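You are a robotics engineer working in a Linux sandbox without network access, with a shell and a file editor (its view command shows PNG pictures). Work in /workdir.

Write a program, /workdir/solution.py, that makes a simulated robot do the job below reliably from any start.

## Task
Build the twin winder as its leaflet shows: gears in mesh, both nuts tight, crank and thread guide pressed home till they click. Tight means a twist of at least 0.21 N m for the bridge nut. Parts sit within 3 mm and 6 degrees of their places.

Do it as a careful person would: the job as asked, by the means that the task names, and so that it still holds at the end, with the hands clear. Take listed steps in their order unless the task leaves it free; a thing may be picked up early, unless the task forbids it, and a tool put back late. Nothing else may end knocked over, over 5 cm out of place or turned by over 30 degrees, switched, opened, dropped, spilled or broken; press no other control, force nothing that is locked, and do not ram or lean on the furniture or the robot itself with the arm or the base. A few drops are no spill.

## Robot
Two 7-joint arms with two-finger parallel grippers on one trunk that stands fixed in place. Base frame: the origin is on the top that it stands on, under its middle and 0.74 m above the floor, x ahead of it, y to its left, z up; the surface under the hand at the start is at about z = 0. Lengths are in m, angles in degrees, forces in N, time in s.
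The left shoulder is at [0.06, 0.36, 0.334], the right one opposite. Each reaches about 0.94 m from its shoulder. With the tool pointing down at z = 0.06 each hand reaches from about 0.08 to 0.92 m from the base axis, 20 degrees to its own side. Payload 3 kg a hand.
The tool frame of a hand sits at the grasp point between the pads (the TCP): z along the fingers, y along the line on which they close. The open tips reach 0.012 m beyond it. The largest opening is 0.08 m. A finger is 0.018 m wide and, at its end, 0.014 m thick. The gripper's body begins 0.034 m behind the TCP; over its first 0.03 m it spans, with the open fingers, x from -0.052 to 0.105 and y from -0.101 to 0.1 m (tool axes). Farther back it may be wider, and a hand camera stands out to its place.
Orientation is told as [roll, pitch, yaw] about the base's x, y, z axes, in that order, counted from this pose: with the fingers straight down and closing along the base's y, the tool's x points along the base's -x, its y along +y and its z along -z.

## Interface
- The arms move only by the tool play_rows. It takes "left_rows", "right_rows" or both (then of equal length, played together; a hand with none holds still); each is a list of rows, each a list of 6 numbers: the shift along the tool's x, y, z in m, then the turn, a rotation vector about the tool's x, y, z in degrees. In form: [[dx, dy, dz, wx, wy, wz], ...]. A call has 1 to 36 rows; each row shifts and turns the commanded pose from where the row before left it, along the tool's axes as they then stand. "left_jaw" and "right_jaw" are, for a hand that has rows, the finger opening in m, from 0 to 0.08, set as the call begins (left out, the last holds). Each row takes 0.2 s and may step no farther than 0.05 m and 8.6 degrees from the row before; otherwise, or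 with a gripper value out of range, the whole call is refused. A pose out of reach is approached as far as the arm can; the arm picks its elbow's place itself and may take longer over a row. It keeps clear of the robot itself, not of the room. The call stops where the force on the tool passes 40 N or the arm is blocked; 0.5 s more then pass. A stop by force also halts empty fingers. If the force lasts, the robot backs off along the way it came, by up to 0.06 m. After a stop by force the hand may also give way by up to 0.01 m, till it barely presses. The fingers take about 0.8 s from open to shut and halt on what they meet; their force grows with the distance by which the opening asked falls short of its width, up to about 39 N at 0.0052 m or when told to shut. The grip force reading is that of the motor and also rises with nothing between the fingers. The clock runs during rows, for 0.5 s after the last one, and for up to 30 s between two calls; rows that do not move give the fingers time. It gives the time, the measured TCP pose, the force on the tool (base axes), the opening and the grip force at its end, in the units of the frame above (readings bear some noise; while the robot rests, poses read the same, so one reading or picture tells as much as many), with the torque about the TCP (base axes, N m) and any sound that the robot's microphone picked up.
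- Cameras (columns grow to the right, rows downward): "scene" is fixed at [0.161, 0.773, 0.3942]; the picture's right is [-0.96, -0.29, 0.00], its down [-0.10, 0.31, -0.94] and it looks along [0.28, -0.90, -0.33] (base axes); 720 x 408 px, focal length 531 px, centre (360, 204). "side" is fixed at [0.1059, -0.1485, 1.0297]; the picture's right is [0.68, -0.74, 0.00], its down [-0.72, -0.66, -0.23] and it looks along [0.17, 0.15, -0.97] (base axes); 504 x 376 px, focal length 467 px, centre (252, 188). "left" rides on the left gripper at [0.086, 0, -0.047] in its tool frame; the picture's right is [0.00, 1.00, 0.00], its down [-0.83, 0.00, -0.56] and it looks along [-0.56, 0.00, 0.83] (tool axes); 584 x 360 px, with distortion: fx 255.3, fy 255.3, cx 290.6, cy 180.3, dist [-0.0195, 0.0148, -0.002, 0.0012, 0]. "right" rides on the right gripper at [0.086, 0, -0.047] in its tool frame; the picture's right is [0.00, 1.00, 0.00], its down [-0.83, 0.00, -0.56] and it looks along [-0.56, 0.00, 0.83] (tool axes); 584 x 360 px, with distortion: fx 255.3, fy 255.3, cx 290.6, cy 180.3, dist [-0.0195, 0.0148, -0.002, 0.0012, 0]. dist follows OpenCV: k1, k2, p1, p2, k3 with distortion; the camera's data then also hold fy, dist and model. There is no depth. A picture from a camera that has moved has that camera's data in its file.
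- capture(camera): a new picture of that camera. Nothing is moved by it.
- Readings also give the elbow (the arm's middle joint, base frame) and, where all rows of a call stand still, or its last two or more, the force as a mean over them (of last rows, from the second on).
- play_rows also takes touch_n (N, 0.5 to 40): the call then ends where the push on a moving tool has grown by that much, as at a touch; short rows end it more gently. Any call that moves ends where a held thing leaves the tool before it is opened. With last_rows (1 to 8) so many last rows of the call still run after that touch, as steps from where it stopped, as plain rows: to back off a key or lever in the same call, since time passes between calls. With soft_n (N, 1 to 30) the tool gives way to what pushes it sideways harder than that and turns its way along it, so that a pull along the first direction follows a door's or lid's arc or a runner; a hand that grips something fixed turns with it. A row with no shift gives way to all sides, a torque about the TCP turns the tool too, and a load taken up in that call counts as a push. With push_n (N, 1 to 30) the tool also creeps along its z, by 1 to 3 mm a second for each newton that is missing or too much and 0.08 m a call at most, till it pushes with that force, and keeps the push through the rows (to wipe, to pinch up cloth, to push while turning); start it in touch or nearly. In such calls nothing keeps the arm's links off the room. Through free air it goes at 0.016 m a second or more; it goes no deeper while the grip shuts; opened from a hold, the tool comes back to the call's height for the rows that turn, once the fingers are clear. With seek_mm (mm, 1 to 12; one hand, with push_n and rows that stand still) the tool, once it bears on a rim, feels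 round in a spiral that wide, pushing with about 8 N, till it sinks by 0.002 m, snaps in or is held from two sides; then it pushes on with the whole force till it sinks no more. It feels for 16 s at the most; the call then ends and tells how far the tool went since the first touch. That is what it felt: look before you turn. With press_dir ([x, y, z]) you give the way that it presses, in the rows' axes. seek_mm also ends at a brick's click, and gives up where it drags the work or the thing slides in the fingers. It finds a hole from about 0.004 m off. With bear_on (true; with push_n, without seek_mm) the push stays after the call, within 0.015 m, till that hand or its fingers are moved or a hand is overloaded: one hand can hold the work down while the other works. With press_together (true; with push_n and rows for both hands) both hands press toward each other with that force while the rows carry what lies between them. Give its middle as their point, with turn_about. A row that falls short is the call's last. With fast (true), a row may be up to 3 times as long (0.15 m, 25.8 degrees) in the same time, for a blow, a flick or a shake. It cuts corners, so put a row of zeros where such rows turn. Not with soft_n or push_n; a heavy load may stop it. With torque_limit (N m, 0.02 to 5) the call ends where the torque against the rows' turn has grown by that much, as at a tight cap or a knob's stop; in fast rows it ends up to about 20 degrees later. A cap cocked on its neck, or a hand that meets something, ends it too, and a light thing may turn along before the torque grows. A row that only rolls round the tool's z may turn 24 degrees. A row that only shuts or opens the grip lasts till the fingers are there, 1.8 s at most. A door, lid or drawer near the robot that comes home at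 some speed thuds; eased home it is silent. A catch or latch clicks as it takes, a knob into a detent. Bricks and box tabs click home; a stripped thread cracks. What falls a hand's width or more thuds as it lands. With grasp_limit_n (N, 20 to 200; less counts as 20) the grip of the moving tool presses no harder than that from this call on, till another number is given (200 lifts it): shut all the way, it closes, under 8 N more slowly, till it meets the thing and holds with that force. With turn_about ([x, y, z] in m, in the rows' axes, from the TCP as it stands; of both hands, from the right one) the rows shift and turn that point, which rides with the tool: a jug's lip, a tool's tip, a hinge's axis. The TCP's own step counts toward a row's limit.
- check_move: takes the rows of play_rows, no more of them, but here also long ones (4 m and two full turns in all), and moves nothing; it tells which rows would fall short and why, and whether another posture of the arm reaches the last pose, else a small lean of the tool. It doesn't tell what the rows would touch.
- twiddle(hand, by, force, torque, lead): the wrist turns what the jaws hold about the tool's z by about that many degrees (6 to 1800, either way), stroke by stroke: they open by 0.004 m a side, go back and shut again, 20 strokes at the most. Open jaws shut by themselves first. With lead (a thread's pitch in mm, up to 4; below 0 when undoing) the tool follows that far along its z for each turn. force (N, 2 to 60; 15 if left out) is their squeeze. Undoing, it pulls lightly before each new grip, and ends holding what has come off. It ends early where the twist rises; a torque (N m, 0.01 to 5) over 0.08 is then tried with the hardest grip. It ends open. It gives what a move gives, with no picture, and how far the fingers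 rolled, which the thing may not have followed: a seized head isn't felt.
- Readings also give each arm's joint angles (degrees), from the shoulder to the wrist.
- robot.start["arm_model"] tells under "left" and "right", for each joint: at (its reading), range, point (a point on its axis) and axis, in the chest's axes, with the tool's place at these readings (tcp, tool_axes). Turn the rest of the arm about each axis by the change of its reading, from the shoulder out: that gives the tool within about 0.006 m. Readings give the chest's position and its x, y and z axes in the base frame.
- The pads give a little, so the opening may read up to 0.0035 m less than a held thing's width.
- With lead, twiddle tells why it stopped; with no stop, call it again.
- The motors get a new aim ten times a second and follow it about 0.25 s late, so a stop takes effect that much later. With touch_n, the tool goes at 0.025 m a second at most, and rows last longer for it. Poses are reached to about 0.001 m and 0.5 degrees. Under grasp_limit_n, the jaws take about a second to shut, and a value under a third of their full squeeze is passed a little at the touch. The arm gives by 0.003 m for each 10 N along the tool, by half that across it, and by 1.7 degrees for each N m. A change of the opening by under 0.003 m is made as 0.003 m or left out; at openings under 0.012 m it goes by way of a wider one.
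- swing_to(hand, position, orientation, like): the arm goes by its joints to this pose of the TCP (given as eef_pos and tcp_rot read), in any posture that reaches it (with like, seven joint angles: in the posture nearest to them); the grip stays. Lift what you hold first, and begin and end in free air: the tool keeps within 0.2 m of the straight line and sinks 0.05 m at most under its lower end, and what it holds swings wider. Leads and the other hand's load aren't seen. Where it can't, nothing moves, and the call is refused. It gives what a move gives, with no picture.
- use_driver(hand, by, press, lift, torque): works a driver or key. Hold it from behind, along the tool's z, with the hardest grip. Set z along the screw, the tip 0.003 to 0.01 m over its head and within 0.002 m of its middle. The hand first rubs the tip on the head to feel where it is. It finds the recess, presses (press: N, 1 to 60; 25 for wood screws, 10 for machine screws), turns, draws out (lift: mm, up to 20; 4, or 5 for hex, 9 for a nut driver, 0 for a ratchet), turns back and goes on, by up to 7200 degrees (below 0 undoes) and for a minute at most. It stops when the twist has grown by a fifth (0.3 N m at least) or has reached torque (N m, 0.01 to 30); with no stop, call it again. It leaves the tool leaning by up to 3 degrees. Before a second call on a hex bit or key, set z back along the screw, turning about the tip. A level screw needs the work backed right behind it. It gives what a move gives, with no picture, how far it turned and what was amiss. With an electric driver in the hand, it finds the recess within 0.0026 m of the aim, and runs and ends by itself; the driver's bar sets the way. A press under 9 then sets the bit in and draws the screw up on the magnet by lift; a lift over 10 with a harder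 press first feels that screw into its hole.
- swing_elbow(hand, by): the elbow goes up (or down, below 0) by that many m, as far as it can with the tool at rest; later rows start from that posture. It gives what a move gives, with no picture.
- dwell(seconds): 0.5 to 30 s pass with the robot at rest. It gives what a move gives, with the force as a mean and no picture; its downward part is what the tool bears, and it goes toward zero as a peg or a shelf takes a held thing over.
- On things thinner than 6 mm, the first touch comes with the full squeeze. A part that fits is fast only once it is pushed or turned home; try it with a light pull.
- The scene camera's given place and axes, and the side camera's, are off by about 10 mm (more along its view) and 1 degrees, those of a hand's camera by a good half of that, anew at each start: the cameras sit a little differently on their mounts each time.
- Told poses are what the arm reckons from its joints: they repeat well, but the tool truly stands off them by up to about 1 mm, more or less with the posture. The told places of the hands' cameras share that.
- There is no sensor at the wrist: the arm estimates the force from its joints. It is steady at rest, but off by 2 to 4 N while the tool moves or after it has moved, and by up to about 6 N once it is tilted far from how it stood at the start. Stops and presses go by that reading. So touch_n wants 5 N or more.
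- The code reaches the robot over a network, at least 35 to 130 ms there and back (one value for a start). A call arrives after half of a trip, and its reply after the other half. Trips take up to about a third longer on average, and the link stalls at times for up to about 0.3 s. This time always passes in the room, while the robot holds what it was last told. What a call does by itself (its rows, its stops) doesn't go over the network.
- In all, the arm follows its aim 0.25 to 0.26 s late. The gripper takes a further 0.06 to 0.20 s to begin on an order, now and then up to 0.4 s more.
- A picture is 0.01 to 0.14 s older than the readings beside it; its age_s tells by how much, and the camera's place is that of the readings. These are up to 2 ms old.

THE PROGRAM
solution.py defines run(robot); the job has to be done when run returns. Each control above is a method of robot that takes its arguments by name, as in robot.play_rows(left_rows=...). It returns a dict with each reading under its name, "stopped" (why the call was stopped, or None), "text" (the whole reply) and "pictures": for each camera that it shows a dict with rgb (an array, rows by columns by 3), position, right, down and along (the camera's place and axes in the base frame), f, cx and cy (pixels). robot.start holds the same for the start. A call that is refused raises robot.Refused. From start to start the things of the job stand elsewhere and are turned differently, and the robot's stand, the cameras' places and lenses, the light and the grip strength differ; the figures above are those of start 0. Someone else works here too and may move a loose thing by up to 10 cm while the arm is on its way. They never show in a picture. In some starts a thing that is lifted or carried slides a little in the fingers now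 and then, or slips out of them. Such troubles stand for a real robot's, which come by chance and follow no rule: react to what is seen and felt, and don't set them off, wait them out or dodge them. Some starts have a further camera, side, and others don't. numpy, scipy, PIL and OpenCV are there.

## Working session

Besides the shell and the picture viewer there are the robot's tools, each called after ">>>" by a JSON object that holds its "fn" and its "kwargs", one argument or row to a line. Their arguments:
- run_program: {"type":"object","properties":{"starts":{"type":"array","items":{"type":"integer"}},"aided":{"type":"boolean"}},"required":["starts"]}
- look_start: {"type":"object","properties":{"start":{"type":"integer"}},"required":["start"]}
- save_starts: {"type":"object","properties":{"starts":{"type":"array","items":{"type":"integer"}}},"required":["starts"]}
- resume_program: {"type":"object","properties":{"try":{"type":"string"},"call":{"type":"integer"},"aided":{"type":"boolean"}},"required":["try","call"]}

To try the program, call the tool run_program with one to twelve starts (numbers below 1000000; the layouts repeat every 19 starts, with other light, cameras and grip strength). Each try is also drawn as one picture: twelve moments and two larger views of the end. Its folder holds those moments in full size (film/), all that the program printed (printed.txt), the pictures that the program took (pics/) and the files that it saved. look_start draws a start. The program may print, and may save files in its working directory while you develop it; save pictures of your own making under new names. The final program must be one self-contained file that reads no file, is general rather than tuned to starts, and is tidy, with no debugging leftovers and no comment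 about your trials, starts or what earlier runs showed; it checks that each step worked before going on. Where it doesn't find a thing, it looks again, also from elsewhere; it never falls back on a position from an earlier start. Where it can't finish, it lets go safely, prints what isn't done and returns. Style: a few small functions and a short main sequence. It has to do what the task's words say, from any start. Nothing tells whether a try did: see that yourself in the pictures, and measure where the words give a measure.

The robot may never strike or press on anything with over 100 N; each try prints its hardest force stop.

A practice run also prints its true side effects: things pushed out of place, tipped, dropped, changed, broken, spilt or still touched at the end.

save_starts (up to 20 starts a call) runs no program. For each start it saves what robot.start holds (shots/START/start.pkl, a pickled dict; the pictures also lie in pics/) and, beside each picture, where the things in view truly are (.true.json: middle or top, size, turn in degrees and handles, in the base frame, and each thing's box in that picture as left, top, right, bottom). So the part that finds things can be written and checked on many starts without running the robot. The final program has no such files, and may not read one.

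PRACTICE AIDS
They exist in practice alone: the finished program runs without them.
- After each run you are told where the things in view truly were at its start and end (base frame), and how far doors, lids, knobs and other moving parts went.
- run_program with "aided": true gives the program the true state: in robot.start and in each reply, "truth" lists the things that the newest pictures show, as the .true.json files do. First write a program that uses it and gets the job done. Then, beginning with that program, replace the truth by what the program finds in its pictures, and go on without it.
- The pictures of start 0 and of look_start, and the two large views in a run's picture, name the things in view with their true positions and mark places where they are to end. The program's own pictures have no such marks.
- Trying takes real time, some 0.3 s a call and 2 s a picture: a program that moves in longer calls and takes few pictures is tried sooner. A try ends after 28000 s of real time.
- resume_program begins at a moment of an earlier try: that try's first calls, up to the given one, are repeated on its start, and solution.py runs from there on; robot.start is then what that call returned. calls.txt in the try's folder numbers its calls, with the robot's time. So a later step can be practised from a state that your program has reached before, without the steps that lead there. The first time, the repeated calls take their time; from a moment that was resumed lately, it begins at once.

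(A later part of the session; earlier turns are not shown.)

View /workdir/v/scene0.png

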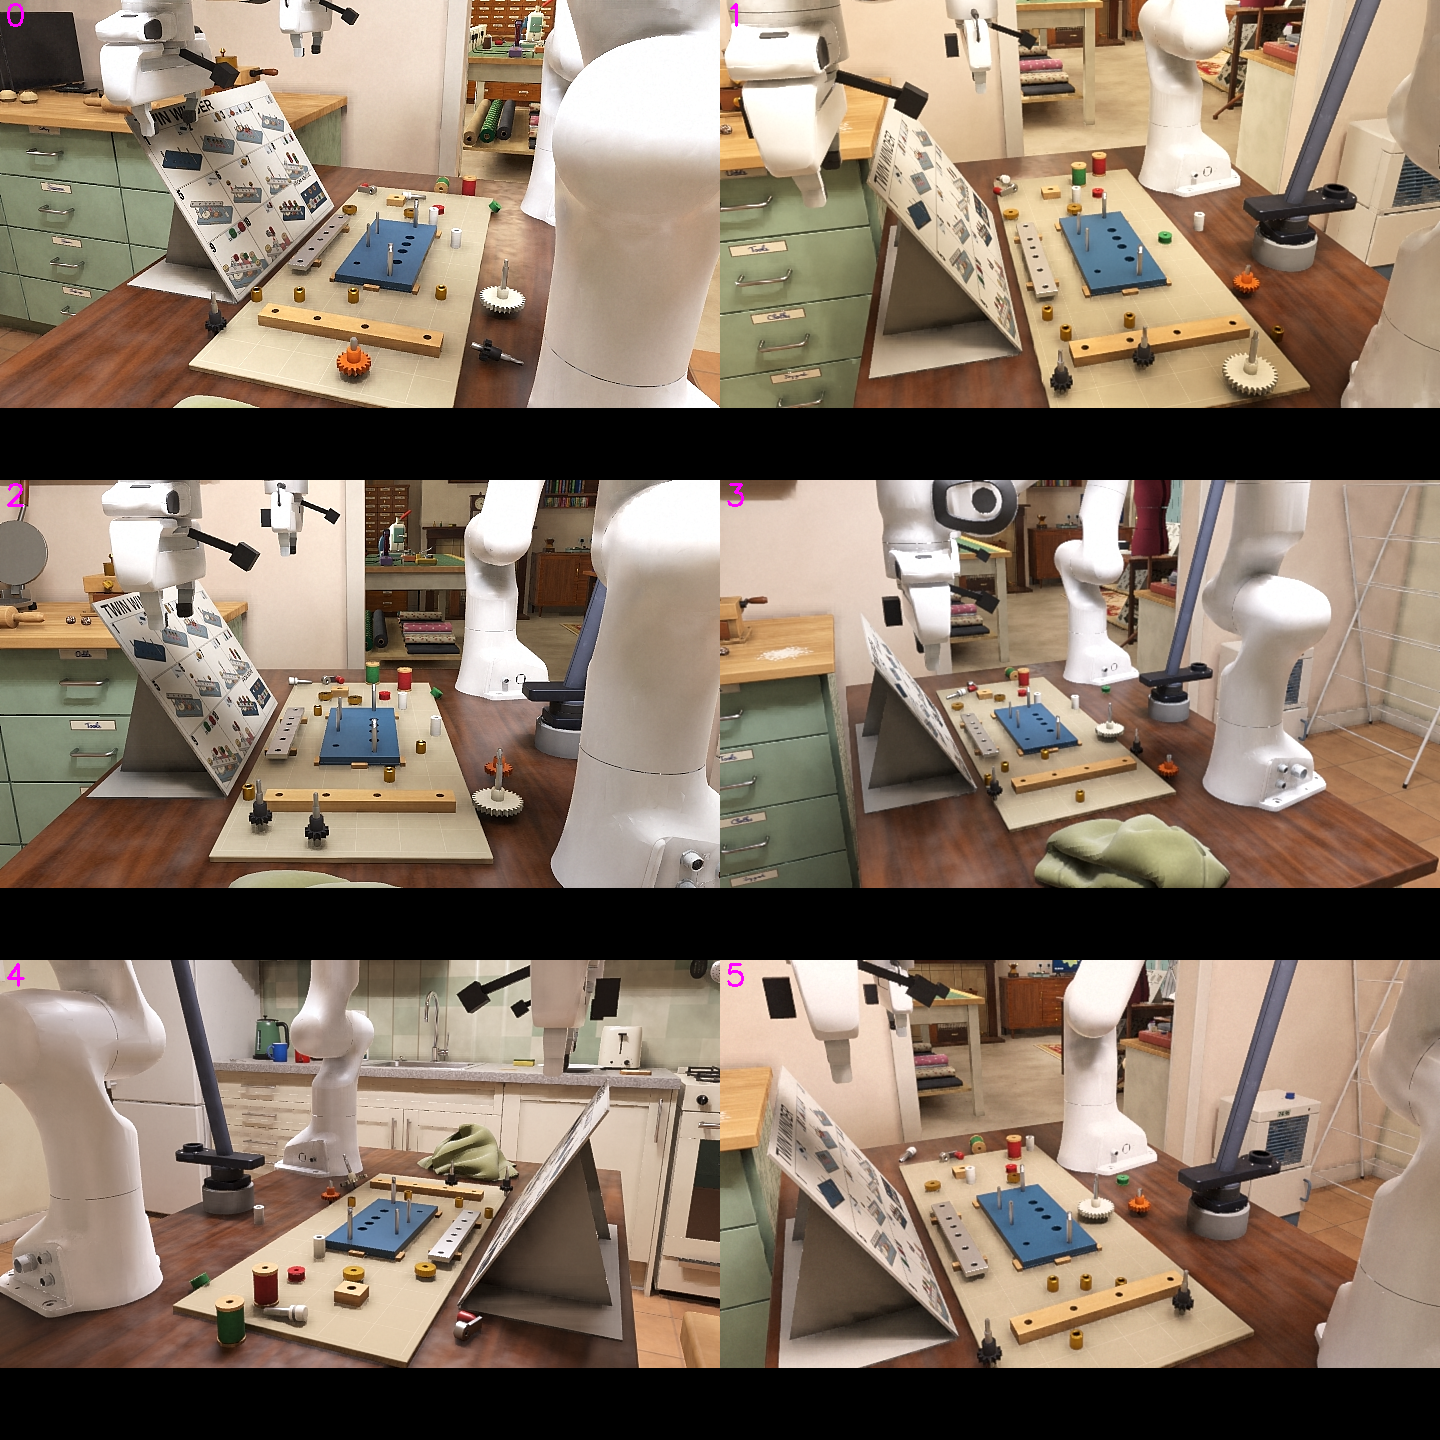

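View /workdir/v/side0.png

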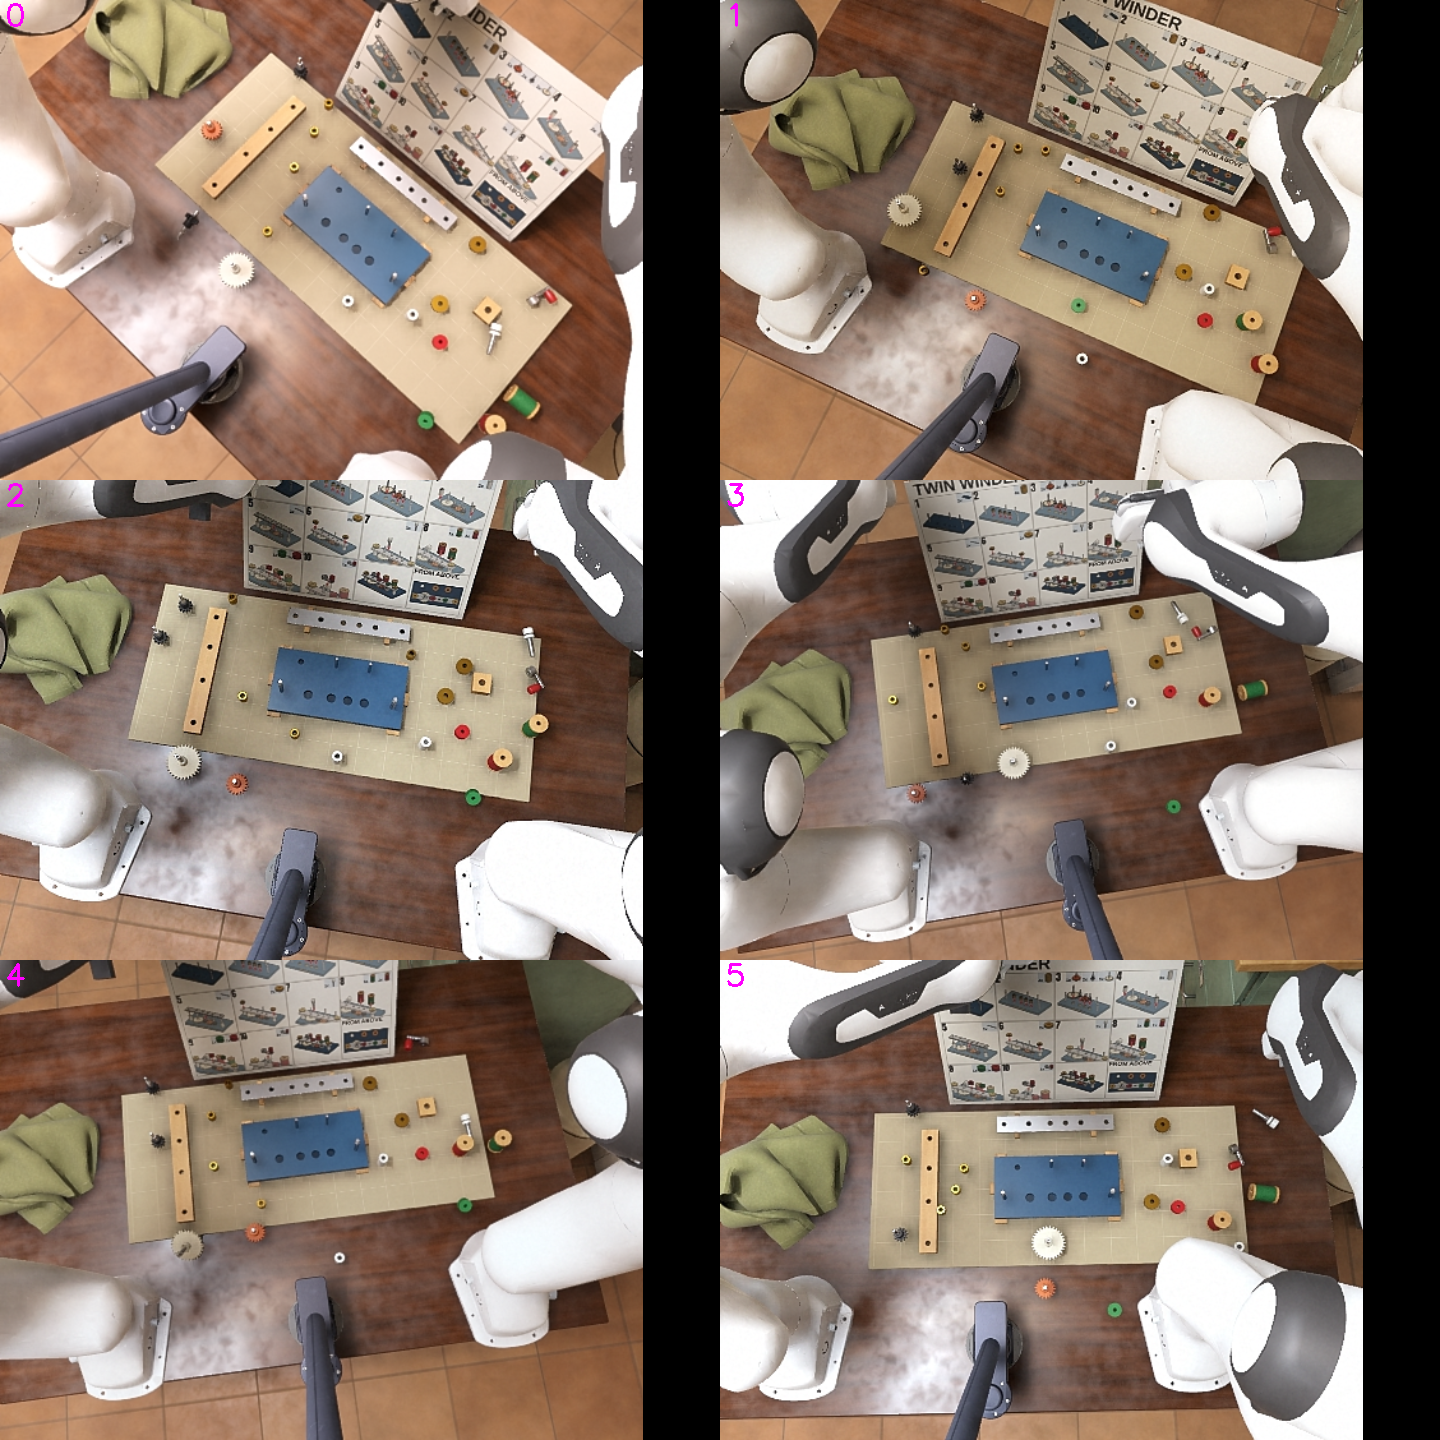

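View /workdir/v/side2.png

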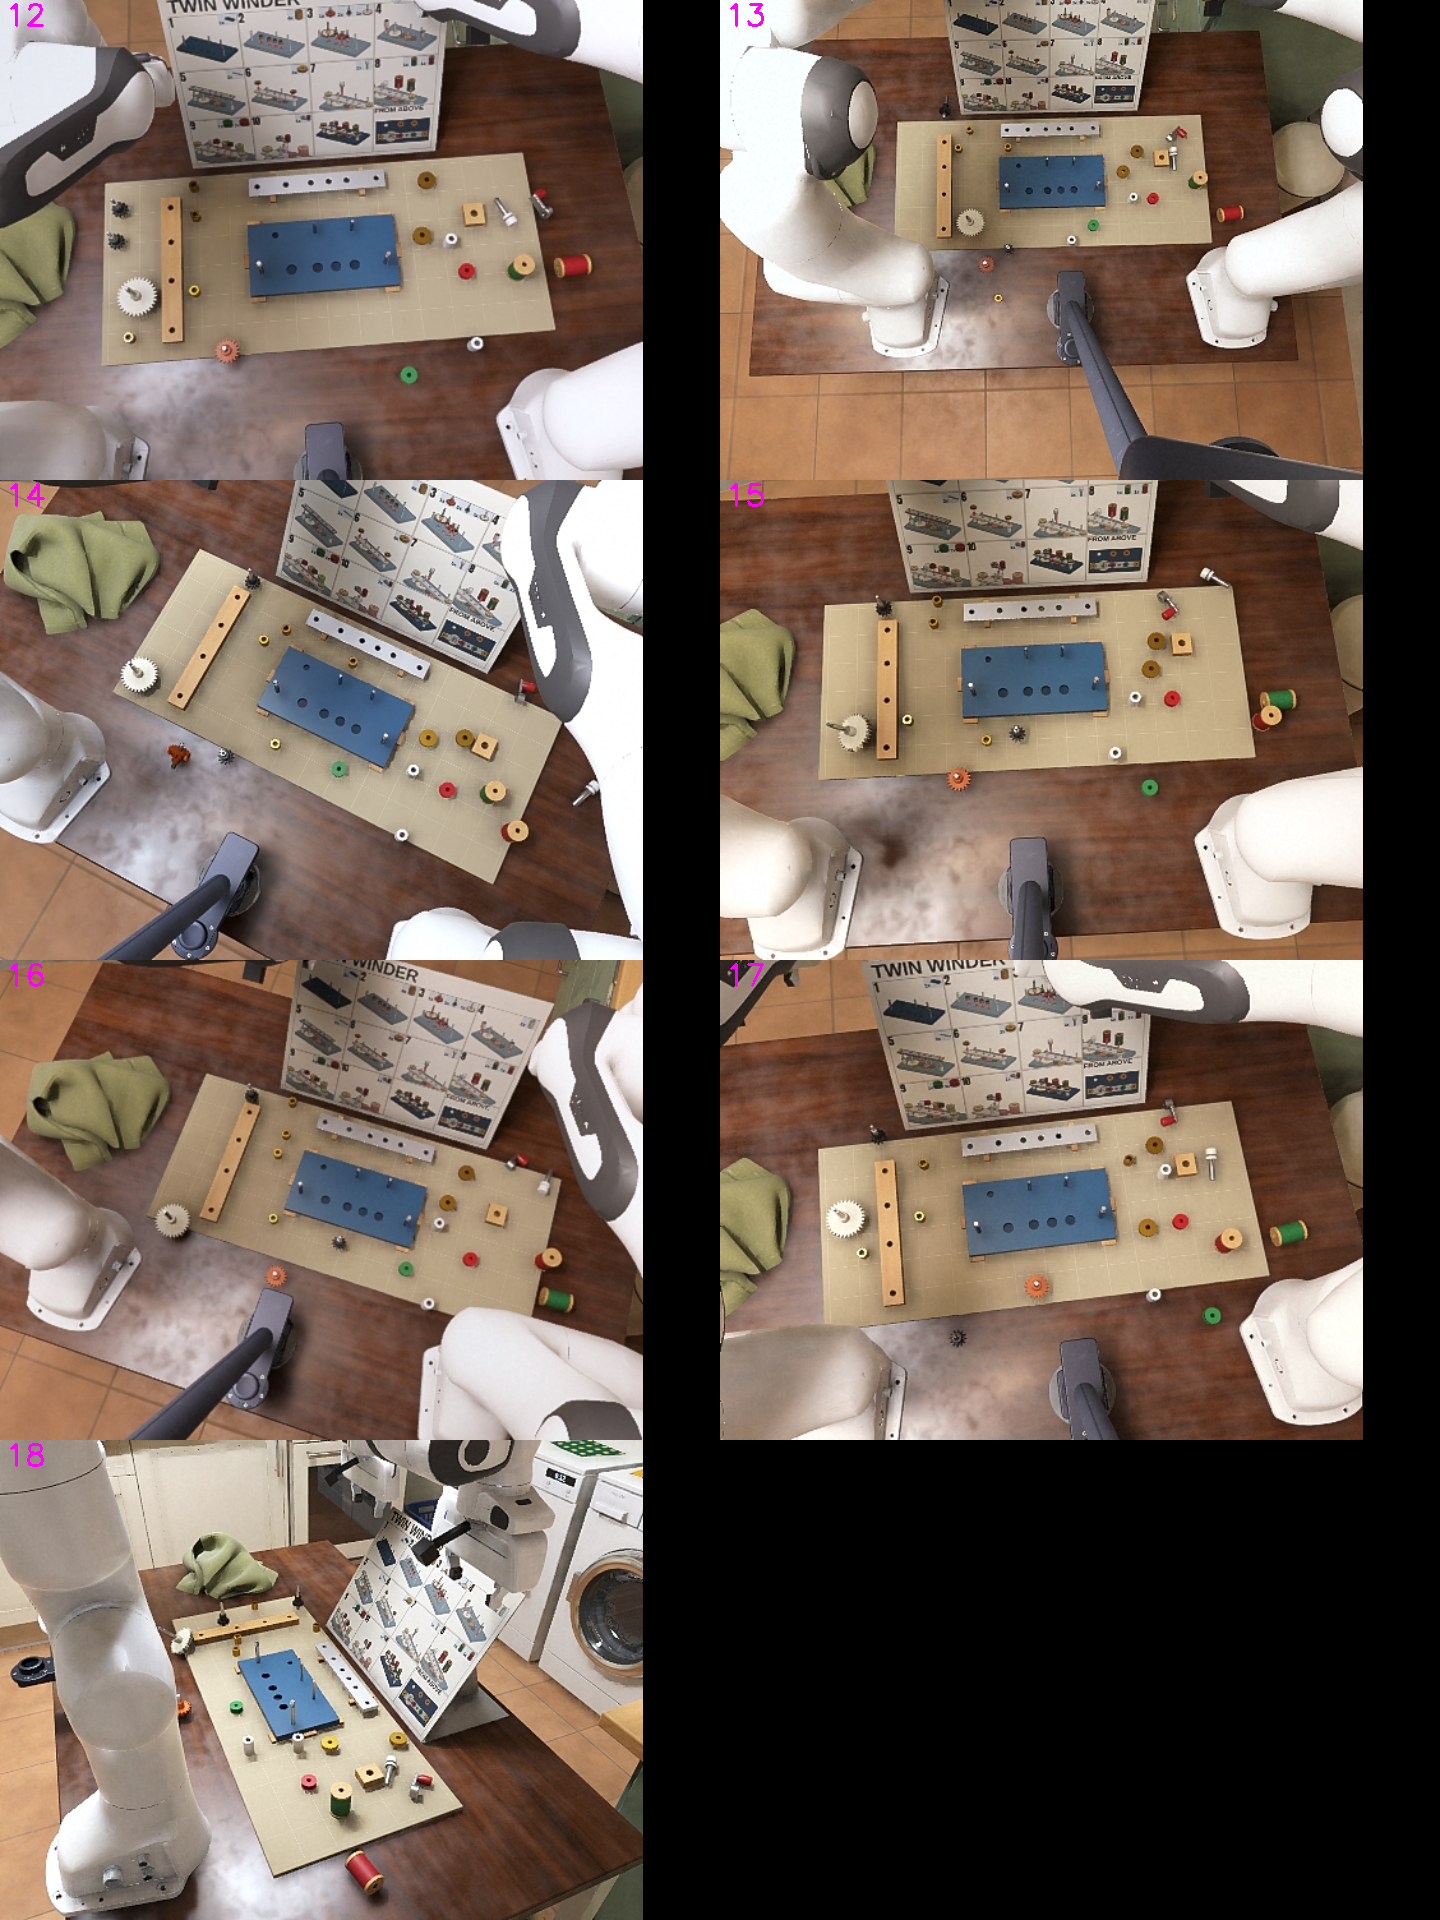

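```bash
cd /workdir; python3 - <<'E'
import json,glob,pickle,collections
allv=collections.defaultdict(list)
for s in range(19):
    seen={}
    for f in glob.glob(f'shots/{s}/pics/*.true.json'):
        for t in json.load(open(f))['things']:
            seen[(t['name'],tuple(t.get('centre',t.get('top'))))]=t
    for k in sorted(seen):
        t=seen[k]; allv[t['name']].append((s,t))
for n,l in allv.items():
    print(n,l[0][1]['size'])
    print('   '+'; '.join(f"{s}:{int(t['centre'][0]*1000)},{int(t['centre'][1]*1000)},{int(t['centre'][2]*1000)}"+(f" T{t['tilt']}" if t['tilt'] else '')+(f" y{t['yaw']:.0f}" if n=='bridge bar' else '') for s,t in l))
E
```

```text
big gear [0.063, 0.063, 0.08]
   0:151,90,40; 1:212,270,49; 2:163,228,40; 3:199,83,49; 4:162,228,37 T26; 5:180,-101,49; 6:246,184,46 T26; 7:144,228,40; 8:184,244,40; 9:144,125,40; 10:300,290,46 T26; 11:121,128,40; 12:292,279,49; 13:197,214,49; 14:236,305,49; 15:263,286,46 T26; 16:144,233,49; 17:315,343,49; 18:176,116,40 T42
brass bush [0.016, 0.016, 0.018]
   0:237,97,18; 0:356,144,18; 0:431,164,18; 0:490,182,18; 1:127,193,9; 1:315,127,18; 1:406,132,18; 1:422,83,18; 2:244,44,18; 2:297,148,18; 2:425,-142,18; 2:484,204,18; 3:362,304,18; 3:363,125,18; 3:452,146,18; 3:494,184,18; 4:233,77,18; 4:320,162,18; 4:426,158,18; 4:491,118,18; 5:248,101,18; 5:287,74,18; 5:329,58,18; 5:348,170,18; 6:92,120,9; 6:424,91,18; 6:438,155,18; 6:479,140,18; 7:197,108,18; 7:290,195,18; 7:398,247,18; 7:424,122,18; 8:344,164,18; 8:351,131,18; 8:381,300,18; 8:428,164,18; 9:85,133,9; 9:328,182,18; 9:386,155,18; 9:448,172,18; 10:153,236,9; 10:340,159,18; 10:425,84,18; 10:487,173,18; 11:124,221,8 T90; 11:296,98,18; 11:341,134,18; 11:373,57,18; 12:229,293,18; 12:296,189,18; 12:424,185,18; 12:477,187,18; 13:28,155,9; 13:375,129,18; 13:375,243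,18; 13:420,218,18; 14:234,40,18; 14:390,145,18; 14:424,-12,18; 14:426,120,18; 15:239,62,18; 15:280,191,18; 15:451,147,18; 15:491,140,18; 16:205,62,18; 16:328,96,18; 16:370,94,18; 16:438,104,18; 17:256,320,18; 17:305,224,18; 17:360,-132,18; 17:396,211,18; 18:290,45,18; 18:306,88,18; 18:385,216,18; 18:484,69,18
bridge bar [0.228, 0.032, 0.008]
   0:465,-20,23 y-90; 1:415,-70,23 y-90; 2:465,-20,23 y-90; 3:465,-20,23 y-90; 4:465,-20,23 y-90; 5:415,-120,23 y-90; 6:465,-20,23 y-90; 7:465,30,23 y-90; 8:465,-20,23 y-90; 9:465,-20,23 y-90; 10:465,-20,23 y-90; 11:415,-70,23 y-90; 12:465,-20,23 y-90; 13:415,30,23 y-90; 14:465,-20,23 y-90; 15:465,-20,23 y-90; 16:415,-70,23 y-90; 17:415,30,23 y-90; 18:465,-120,23 y-90
bridge nut [0.03, 0.03, 0.014]
   0:344,-208,16; 1:310,-235,16; 2:356,-213,16; 3:360,-234,16; 4:369,-221,16; 5:256,-300,16; 6:360,-185,16; 7:360,-135,16; 8:360,-185,16; 9:377,-187,16; 10:379,-234,16; 11:303,-277,16; 12:360,-185,16; 13:310,-135,16; 14:360,-185,16; 15:348,-219,16; 16:334,-234,16; 17:241,-144,16; 18:360,-285,16
green thread bobbin [0.025, 0.025, 0.013]
   0:184,-314,12 T36; 1:180,-86,16; 2:183,-281,12 T34; 3:68,-214,7; 4:183,-316,12 T32; 5:55,-221,7; 6:139,-202,7; 7:124,-88,7; 8:123,-70,7; 9:192,-280,16; 10:159,-251,7; 11:42,-120,7; 12:138,-138,7; 13:186,-61,16; 14:245,-74,16; 15:149,-200,7; 16:192,-194,16; 17:88,-224,7; 18:240,-129,16
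green thread reel [0.032, 0.032, 0.048]
   0:312,-412,15 T90; 1:270,-365,33; 2:320,-371,33; 3:273,-417,15 T90; 4:298,-405,24; 5:268,-516,15 T90; 6:320,-315,33; 7:320,-265,33; 8:269,-377,33; 9:320,-315,33; 10:333,-323,33; 11:215,-388,33; 12:289,-332,33; 13:280,-299,33; 14:320,-315,33; 15:283,-427,15 T90; 16:222,-462,15 T90; 17:204,-372,15 T90; 18:320,-415,33
idler gear [0.039, 0.039, 0.05]
   0:306,302,34; 1:115,84,25; 2:140,128,25; 3:170,279,25; 4:179,95,25; 5:97,-93,25; 6:247,300,34; 7:392,329,34; 8:176,4,25; 9:326,291,34; 10:152,127,25; 11:240,227,30 T40; 12:195,140,34; 13:103,181,25; 14:143,179,15 T121; 15:178,109,25; 16:107,23,25; 17:167,48,34; 18:144,-96,25
red thread bobbin [0.025, 0.025, 0.013]
   0:295,-250,16; 1:245,-300,16; 2:295,-250,16; 3:295,-250,16; 4:295,-250,16; 5:245,-350,16; 6:295,-250,16; 7:295,-200,16; 8:295,-250,16; 9:295,-250,16; 10:295,-250,16; 11:245,-300,16; 12:295,-250,16; 13:245,-200,16; 14:295,-250,16; 15:295,-250,16; 16:245,-300,16; 17:245,-200,16; 18:295,-350,16
red thread reel [0.032, 0.032, 0.048]
   0:248,-396,24; 1:212,-413,33; 2:250,-315,33; 3:268,-320,33; 4:295,-327,33; 5:213,-420,33; 6:309,-413,15 T90; 7:271,-311,33; 8:275,-310,33; 9:296,-367,33; 10:312,-402,24; 11:271,-470,15 T90; 12:290,-423,15 T90; 13:205,-373,15 T90; 14:278,-371,33; 15:251,-400,24; 16:282,-427,33; 17:200,-265,33; 18:305,-527,15 T90
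spacer tube [0.018, 0.018, 0.032]
   0:239,-90,25; 0:295,-185,25; 1:97,-128,16; 1:295,-283,25; 2:212,-37,25; 2:261,-185,25; 3:202,-109,25; 3:281,-165,25; 4:109,-59,16; 4:289,-169,25; 5:164,-452,25; 5:335,-332,25; 6:240,-65,25; 6:295,-185,25; 7:166,-241,9 T90; 7:280,-162,25; 8:93,-118,16; 8:275,-192,25; 9:162,-163,16; 9:319,-193,25; 10:216,-66,25; 10:277,-199,25; 11:84,-158,16; 11:222,-249,25; 12:176,-246,16; 12:345,-228,25; 13:150,-9,25; 13:244,-151,25; 14:192,-213,25; 14:295,-185,25; 15:204,-145,25; 15:295,-185,25; 16:142,-246,25; 16:286,-227,25; 17:131,-135,16; 17:330,-186,25; 18:229,-244,25; 18:308,-270,25
spindle gear [0.027, 0.027, 0.065]
   0:150,214,10 T104; 0:505,267,33; 1:325,213,42; 1:432,229,42; 2:383,318,42; 2:452,286,42; 3:184,178,33; 3:497,244,42; 4:383,266,42; 4:498,270,42; 5:202,176,42; 5:448,159,42; 6:170,239,33; 6:531,232,10 T104; 7:227,323,42; 7:450,350,42; 8:304,316,42; 8:472,245,42; 9:420,306,42; 9:489,235,42; 10:178,285,33; 10:441,278,42; 11:376,232,42; 11:427,165,42; 12:387,313,42; 12:442,308,42; 13:135,132,33; 13:485,276,10 T104; 14:178,105,33; 14:477,214,42; 15:246,11,42; 15:479,231,42; 16:198,-66,42; 16:423,182,42; 17:103,180,33; 17:455,284,33; 18:294,160,42; 18:480,174,42
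```

View /workdir/v/side1.png

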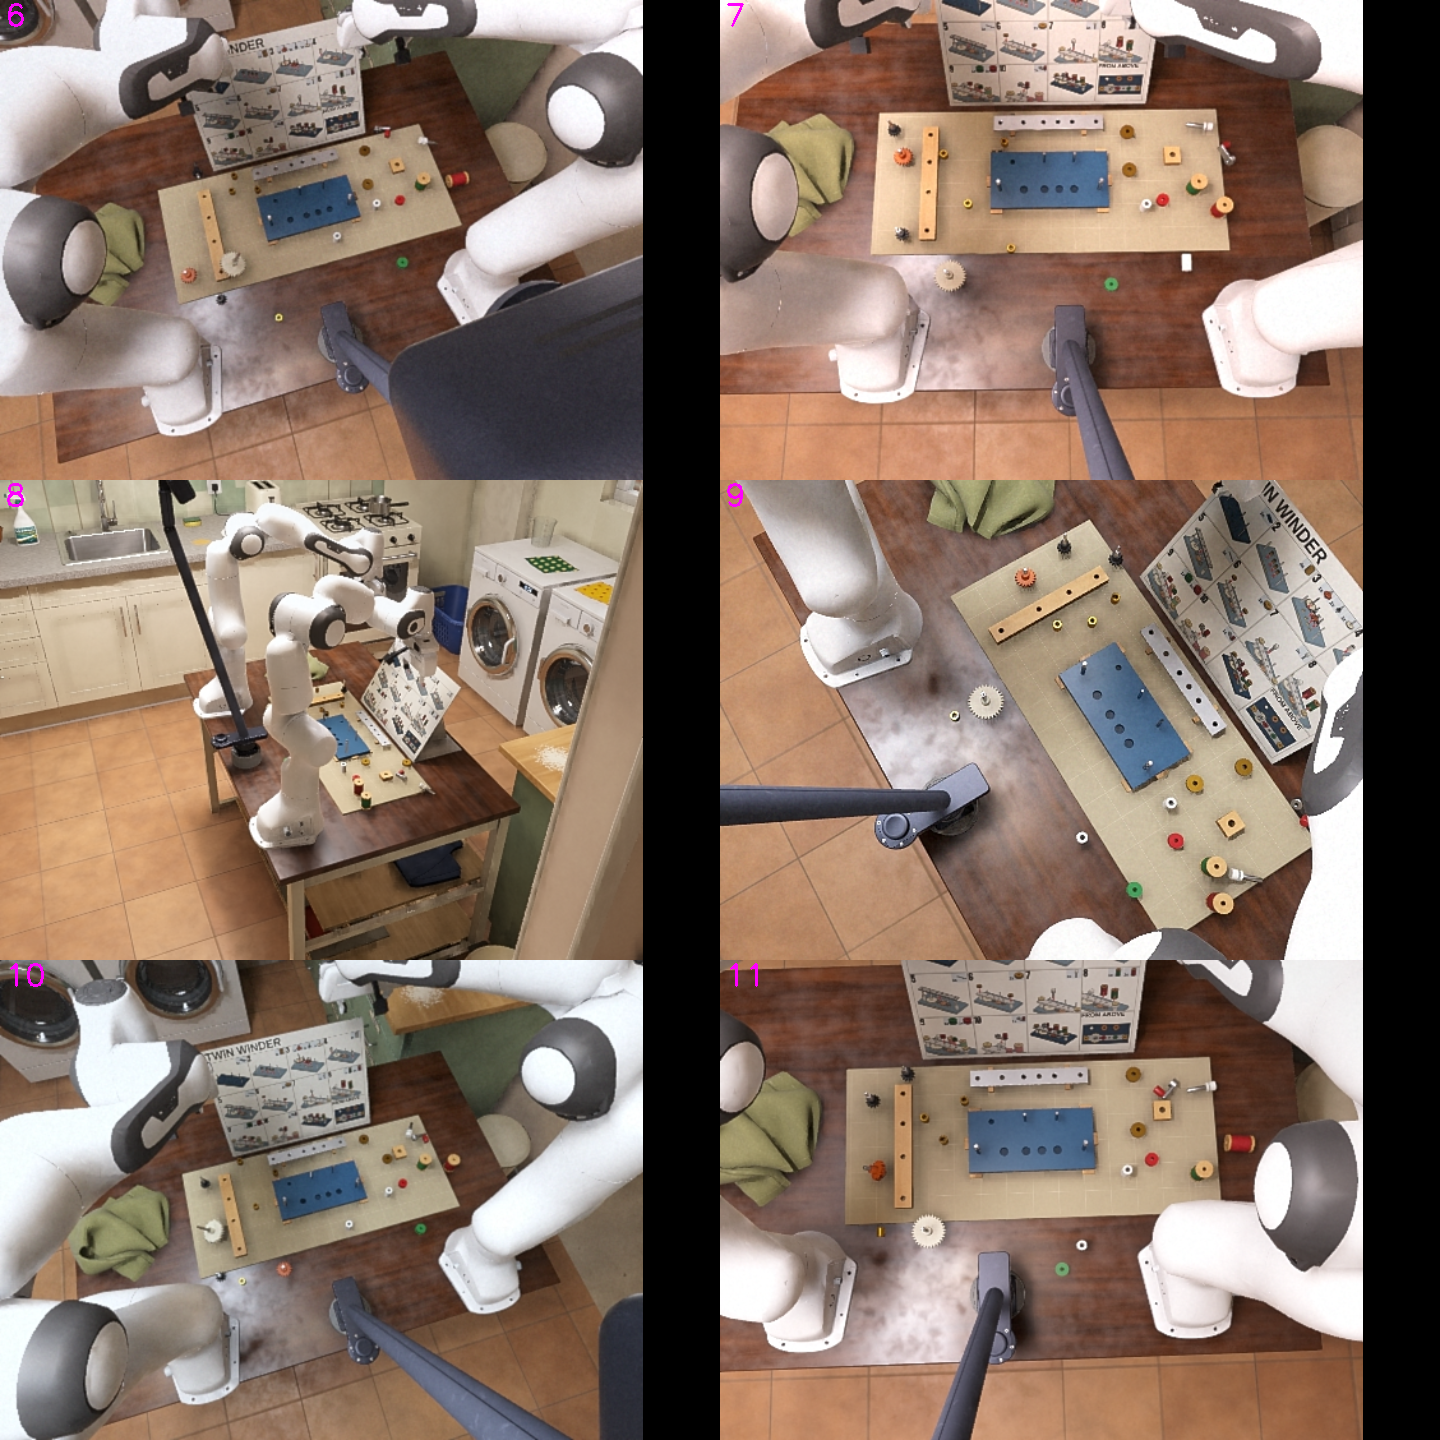

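```bash
cd /workdir; cat > dev0.py <<'E'
import numpy as np, cv2, pickle, time
from scipy.spatial.transform import Rotation as Rot
R0=np.diag([-1.,1,-1])
def rot(rpy): return Rot.from_euler('xyz',rpy,degrees=True).as_matrix()@R0
def ray(pic,u,v):
    K=np.array([[pic['f'],0,pic['cx']],[0,pic.get('fy',pic['f']),pic['cy']],[0,0,1]])
    x,y=cv2.undistortPoints(np.array([[[u,v]]],float),K,np.array(pic.get('dist',np.zeros(5)),float))[0,0]
    return np.array(pic['along'])+x*np.array(pic['right'])+y*np.array(pic['down'])
def hit(pic,u,v,ax,val):
    d=ray(pic,u,v); p=np.array(pic['position']); return p+d*(val-p[ax])/d[ax]
class B:
    def __init__(s,robot): s.r=robot; s.last=robot.start; s.n=0; s.pics=[]
    def pose(s,h): return np.array(s.last[h+'_eef_pos']),rot(s.last[h+'_tcp_rot'])
    def rows(s,p0,Ra,p1,Rb,step=.04,turn=8):
        w=Rot.from_matrix(Ra.T@Rb).as_rotvec(degrees=True)
        n=int(max(1,np.ceil(np.linalg.norm(p1-p0)/step),np.ceil(np.linalg.norm(w)/turn)))
        out=[];R=Ra
        for i in range(n):
            out.append([float(x) for x in (*(R.T@(p1-p0)/n),*(w/n))]); R=R@Rot.from_rotvec(w/n,degrees=True).as_matrix()
        return out
    def go(s,h,p,R=None,step=.04,**kw):
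        p0,Ra=s.pose(h); R=Ra if R is None else R
        rows=s.rows(p0,Ra,np.array(p,float),R,step)
        if 'jaw' in kw: kw[h+'_jaw']=kw.pop('jaw')
        while rows:
            s.last=s.r.play_rows(**{h+'_rows':rows[:36]},**kw); rows=rows[36:]
            if s.last['stopped']: print('STOP',s.last['stopped']); break
        q,Q=s.pose(h)
        print(h,'go',np.round(p,4),'err mm',np.round((q-p)*1000,1),'deg',np.round(Rot.from_matrix(Q@R.T).as_rotvec(degrees=True),2),'F',s.last[h+'_force'],'t',s.last['time'],'gap',s.last[h+'_finger_gap'],s.last[h+'_joint angles'])
        return s.last
    def cap(s,c,tag=''):
        r=s.r.capture(camera=c); p=r['pictures'][c]; p['read']={k:v for k,v in r.items() if k not in('pictures',)}; p['last']={k:v for k,v in s.last.items() if k not in('pictures',)}; p['cam']=c;p['tag']=tag
        s.pics.append(p); return p
    def save(s): pickle.dump(s.pics,open('pics.pkl','wb'))
E
python3 - <<'E'
from dev0 import *
d=pickle.load(open('shots/0/start.pkl','rb'))['pictures']
a=hit(d['scene'],236,301,2,0);print(a); print(hit(d['scene'],127,118,1,a[1]))
print(hit(d['side'],262,82,2,0),hit(d['side'],401,188,2,0))
print(hit(d['right'],339,21,2,0)); b=hit(d['right'],339,21,2,0); print(hit(d['right'],370,276,1,b[1]))
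E
cat > solution.py <<'E'
import sys,os
def run(robot):
    print(os.getcwd(), os.listdir('.'), sys.path, sys.version)
    try:
        sys.path.insert(0,'/workdir'); import dev0; print('import ok')
    except Exception as e: print('no import',e)
    import time
    t=time.time(); r=robot.play_rows(left_rows=[[0,0,-0.02,0,0,0]]*3); print(time.time()-t); print(r['text']); print(list(r), list(r['pictures']))
    t=time.time(); r=robot.capture(camera='left'); print(time.time()-t); print(r['text']); print(list(r), list(r['pictures']))
    t=time.time(); r=robot.check_move(left_rows=[[0.5,0,0.2,0,0,0]]); print(time.time()-t); print(r)
    t=time.time(); r=robot.check_move(left_rows=[[0.55,0.1,0.25,0,0,0],[0,0,0,0,0,170],[0,0,0,0,0,170]]); print(time.time()-t); print(r)
E
```

```text
[0.54240089 0.16103312 0.        ]
[0.69079856 0.16103312 0.26433339]
[0.49002402 0.17161168 0.        ] [ 0.51037183 -0.23544617  0.        ]
[ 0.52107875 -0.22666364  0.        ]
[ 0.67429485 -0.22666364  0.25467646]
```

>>> {"fn": "run_program", "kwargs": {
  "starts": [0],
  "aided": true
}}

```text
start 0: the program ran to its end; ended at 2 s after 4 calls; force stops 0; side effects: none; picture: runs/002_start0/film.png
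truly, at the start (base frame, m): brass bush middle [0.237, 0.097, 0.018], turned -170.0 degrees; brass bush middle [0.356, 0.144, 0.018], turned -28.0 degrees; brass bush middle [0.49, 0.182, 0.018], turned -140.0 degrees; brass bush middle [0.431, 0.164, 0.018], turned 70.0 degrees; big gear middle [0.151, 0.09, 0.04], turned 75.0 degrees; spindle gear middle [0.15, 0.214, 0.01], turned 135.0 degrees; idler gear middle [0.306, 0.302, 0.034], turned 12.0 degrees; spindle gear middle [0.505, 0.267, 0.033], turned -168.0 degrees; bridge bar middle [0.465, -0.02, 0.023], turned -90.0 degrees; spacer tube middle [0.239, -0.09, 0.025], turned 31.0 degrees; red thread bobbin middle [0.295, -0.25, 0.016], turned -90.0 degrees; red thread reel middle [0.248, -0.396, 0.024], turned 43.0 degrees; spacer tube middle [0.295, -0.185, 0.025], turned -90.0 degrees; green thread bobbin middle [0.184, -0.314, 0.012], turned 102.0 degrees; green thread reel middle [0.312, -0.412, 0.015], turned -177.0 degrees; bridge nut middle [0.344, -0.208, 0.016], turned 41.0 degrees
truly, at the end (base frame, m): brass bush middle [0.237, 0.097, 0.018], turned -170.0 degrees; brass bush middle [0.356, 0.144, 0.018], turned -28.0 degrees; brass bush middle [0.49, 0.182, 0.018], turned -140.0 degrees; brass bush middle [0.431, 0.164, 0.018], turned 70.0 degrees; big gear middle [0.151, 0.09, 0.04], turned 75.0 degrees; spindle gear middle [0.15, 0.214, 0.01], turned 135.0 degrees; idler gear middle [0.306, 0.302, 0.034], turned 12.0 degrees; spindle gear middle [0.505, 0.267, 0.033], turned -168.0 degrees; bridge bar middle [0.465, -0.02, 0.023], turned -90.0 degrees; spacer tube middle [0.239, -0.09, 0.025], turned 31.0 degrees; red thread bobbin middle [0.295, -0.25, 0.016], turned -90.0 degrees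; red thread reel middle [0.248, -0.396, 0.024], turned 43.0 degrees; spacer tube middle [0.295, -0.185, 0.025], turned -90.0 degrees; green thread bobbin middle [0.184, -0.314, 0.012], turned 102.0 degrees; green thread reel middle [0.312, -0.412, 0.015], turned -177.0 degrees; bridge nut middle [0.344, -0.208, 0.016], turned 41.0 degrees
 short': 'row 1, 2, 3 (row 1: joint 4 at its end (1 is at the shoulder); short by 0.209 m and 0.0 degrees; no clear posture reaches the last pose from here)', 'truth': [{'name': 'brass bush', 'centre': [0.237, 0.097, 0.018], 'size': [0.016, 0.016, 0.018], 'yaw': -170.0, 'tilt': 0, 'foot_top_z': [0.009, 0.027]}, {'name': 'brass bush', 'centre': [0.356, 0.144, 0.018], 'size': [0.016, 0.016, 0.018], 'yaw': -28.0, 'tilt': 0, 'foot_top_z': [0.009, 0.027]}, {'name': 'brass bush', 'centre': [0.49, 0.182, 0.018], 'size': [0.016, 0.016, 0.018], 'yaw': -140.0, 'tilt': 0, 'foot_top_z': [0.009, 0.027]}, {'name': 'brass bush', 'centre': [0.431, 0.164, 0.018], 'size': [0.016, 0.016, 0.018], 'yaw': 70.0, 'tilt': 0, 'foot_top_z': [0.009, 0.027]}, {'name': 'big gear', 'centre': [0.151, 0.09, 0.04], 'size': [0.063, 0.063, 0.08], 'yaw': 75.0, 'tilt': 0, 'foot_top_z': [0.0, 0.08]}, {'name': 'spindle gear', 'centre': [0.15, 0.214, 0.01], 'size': [0.027, 0.027, 0.065], 'yaw': 135.0, 'tilt': 104, 'foot_top_z': [-0.014, 0.035]}, {'name': 'idler gear', 'centre': [0.306, 0.302, 0.034], 'size': [0.039, 0.039, 0.05], 'yaw': 12.0, 'tilt': 0, 'foot_top_z': [0.009, 0.059]}, {'name': 'spindle gear', 'centre': [0.505, 0.267, 0.033], 'size': [0.027, 0.027, 0.065], 'yaw': -168.0, 'tilt': 0, 'foot_top_z': [0.0, 0.065]}, {'name': 'bridge bar', 'centre': [0.465, -0.02, 0.023], 'size': [0.228, 0.032, 0.008], 'yaw': -90.0, 'tilt': 0, 'foot_top_z': [0.019, 0.027]}, {'name': 'spacer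 tube', 'centre': [0.239, -0.09, 0.025], 'size': [0.018, 0.018, 0.032], 'yaw': 31.0, 'tilt': 0, 'foot_top_z': [0.009, 0.041]}, {'name': 'red thread bobbin', 'centre': [0.295, -0.25, 0.016], 'size': [0.025, 0.025, 0.013], 'yaw': -90.0, 'tilt': 0, 'foot_top_z': [0.009, 0.022]}, {'name': 'red thread reel', 'centre': [0.248, -0.396, 0.024], 'size': [0.032, 0.032, 0.048], 'yaw': 43.0, 'tilt': 0, 'foot_top_z': [0.0, 0.048]}, {'name': 'spacer tube', 'centre': [0.295, -0.185, 0.025], 'size': [0.018, 0.018, 0.032], 'yaw': -90.0, 'tilt': 0, 'foot_top_z': [0.009, 0.041]}, {'name': 'green thread bobbin', 'centre': [0.184, -0.314, 0.012], 'size': [0.025, 0.025, 0.013], 'yaw': 102.0, 'tilt': 36, 'foot_top_z': [-0.002, 0.027]}, {'name': 'green thread reel', 'centre': [0.312, -0.412, 0.015], 'size': [0.032, 0.032, 0.048], 'yaw': -177.0, 'tilt': 90, 'foot_top_z': [-0.004, 0.035]}, {'name': 'bridge nut', 'centre': [0.344, -0.208, 0.016], 'size': [0.03, 0.03, 0.014], 'yaw': 41.0, 'tilt': 0, 'foot_top_z': [0.009, 0.023]}], 'pictures': {}}
```

```bash
cd /workdir; ls -R runs | head -50; cut -c1-700 runs/002_start0/printed.txt; cat runs/002_start0/calls.txt
```

```text
runs:
002_start0

runs/002_start0:
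calls.txt
film
film.png
pics
printed.txt
solution.py

runs/002_start0/film:
00_0s.png
01_0s.png
02_0s.png
03_0s.png
04_0s.png
05_0s.png
06_2s.png
07_2s.png
08_2s.png
09_2s.png
10_2s.png
11_2s.png

runs/002_start0/pics:
000_left.json
000_left.png
000_right.json
000_right.png
000_scene.json
000_scene.png
000_side.json
000_side.png
002_left.json
002_left.png
import ok
1.2961957454681396
time: 1.4
left_eef_pos: [0.6296, 0.1411, 0.314]
left_tcp_rot: [0.0, 0.1, 0.0]
left_force: [-0.3, 0.0, 1.8]
left_wrist_torque: [0.2, 0.02, -0.06]
left_finger_gap: 0.08
left_gripper_force: 0.1
left_joint angles: [16.4, 11.6, 4.9, 106.3, -1.1, 62.3, 21.8]
left_elbow: [0.1959, 0.3129, 0.6272]
right_eef_pos: [0.5919, -0.2877, 0.3258]
right_tcp_rot: [0.0, -0.1, -0.1]
right_force: [0.0, 0.0, -0.2]
right_wrist_torque: [-0.01, 0.0, -0.02]
right_finger_gap: 0.08
right_gripper_force: 0.0
right_joint angles: [4.9, -1.5, 2.9, 121.3, 0.1, 60.1, 7.8]
right_elbow: [0.1338, -0.3497, 0.6521]
left joints allow a turn about the tool's z of: [230.0, -100.0]
chest position: [0.0002, 0.0, 0.3339]
chest axes: [[1.0, 0.0, 0.0], [0.0, 1.0, 0.0], [0.0, 0.0, 1.0]]
['stopped', 'text', 'time', 'left_eef_pos', 'left_tcp_rot', 'left_force', 'left_wrist_torque', 'left_finger_gap', 'left_gripper_force', 'left_joint angles', 'left_elbow', 'right_eef_pos', 'right_tcp_rot', 'right_force', 'right_wrist_torque', 'right_finger_gap', 'right_gripper_force', 'right_joint angles', 'right_elbow', "left joints allow a turn about the tool's z of", 'chest position', 'chest axes', 'truth', 'pictures'] []
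0.5589587688446045
taken
['stopped', 'text', 'taken', 'truth', 'pictures'] ['left']
0.31633687019348145
{'stopped': None, 'text': 'left hand would fall short: row 1 (row 1: joint 2, 4 at its end (1 is at the shoulder); short by 0.071 m and 0.0 degrees; another posture of the arm reaches the last pose)', 'left hand would fall short': 'row 1 (row 1: joint 2, 4 at its end (1 is at the shoulder); short by 0.071 m and 0.0 degrees; another posture of the arm reaches the last pose)', 'truth': [{'name': 'brass bush', 'centre': [0.237, 0.097, 0.018], 'size': [0.016, 0.016, 0.018], 'yaw': -170.0, 'tilt': 0, 'foot_top_z': [0.009, 0.027]}, {'name': 'brass bush', 'centre': [0.356, 0.144, 0.018], 'size': [0.016, 0.016, 0.018], 'yaw': -28.0, 'tilt': 0, 'foot_top_z': [0.009, 0.027]}, {'name': 'brass bush', 'c
0.5239963531494141
{'stopped': None, 'text': 'left hand would fall short: row 1, 2, 3 (row 1: joint 4 at its end (1 is at the shoulder); short by 0.209 m and 0.0 degrees; no clear posture reaches the last pose from here)', 'left hand would fall short': 'row 1, 2, 3 (row 1: joint 4 at its end (1 is at the shoulder); short by 0.209 m and 0.0 degrees; no clear posture reaches the last pose from here)', 'truth': [{'name': 'brass bush', 'centre': [0.237, 0.097, 0.018], 'size': [0.016, 0.016, 0.018], 'yaw': -170.0, 'tilt': 0, 'foot_top_z': [0.009, 0.027]}, {'name': 'brass bush', 'centre': [0.356, 0.144, 0.018], 'size': [0.016, 0.016, 0.018], 'yaw': -28.0, 'tilt': 0, 'foot_top_z': [0.009, 0.027]}, {'name': 'brass bus
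1 1.4 s play_rows
2 1.4 s capture
3 1.5 s check_move
4 1.6 s check_move
```

```bash
cd /workdir; cat > solution.py <<'E'
import sys
sys.path.insert(0,'/workdir')
from dev0 import *
CAM=np.array([.086,0,-.047])
def run(robot):
    b=B(robot)
    u=np.array([.517,0,.856]); n=np.array([-.856,0,.517]); R=rot([0,-25,0])
    b.go('right',[.4,-.4,.3])
    b.go('left',[.55,.14,.33],R)
    for i,s in enumerate([.225,.14,.055]):
        ys=[.127,.029,-.069,-.167]
        for y in (ys if i%2==0 else ys[::-1]):
            c=np.array([.521,y,0])+u*s+n*.135
            b.go('left',c-R@CAM,R); b.cap('left',f'{i}_{y}')
    b.save()
E
```

```text
(no output)
```

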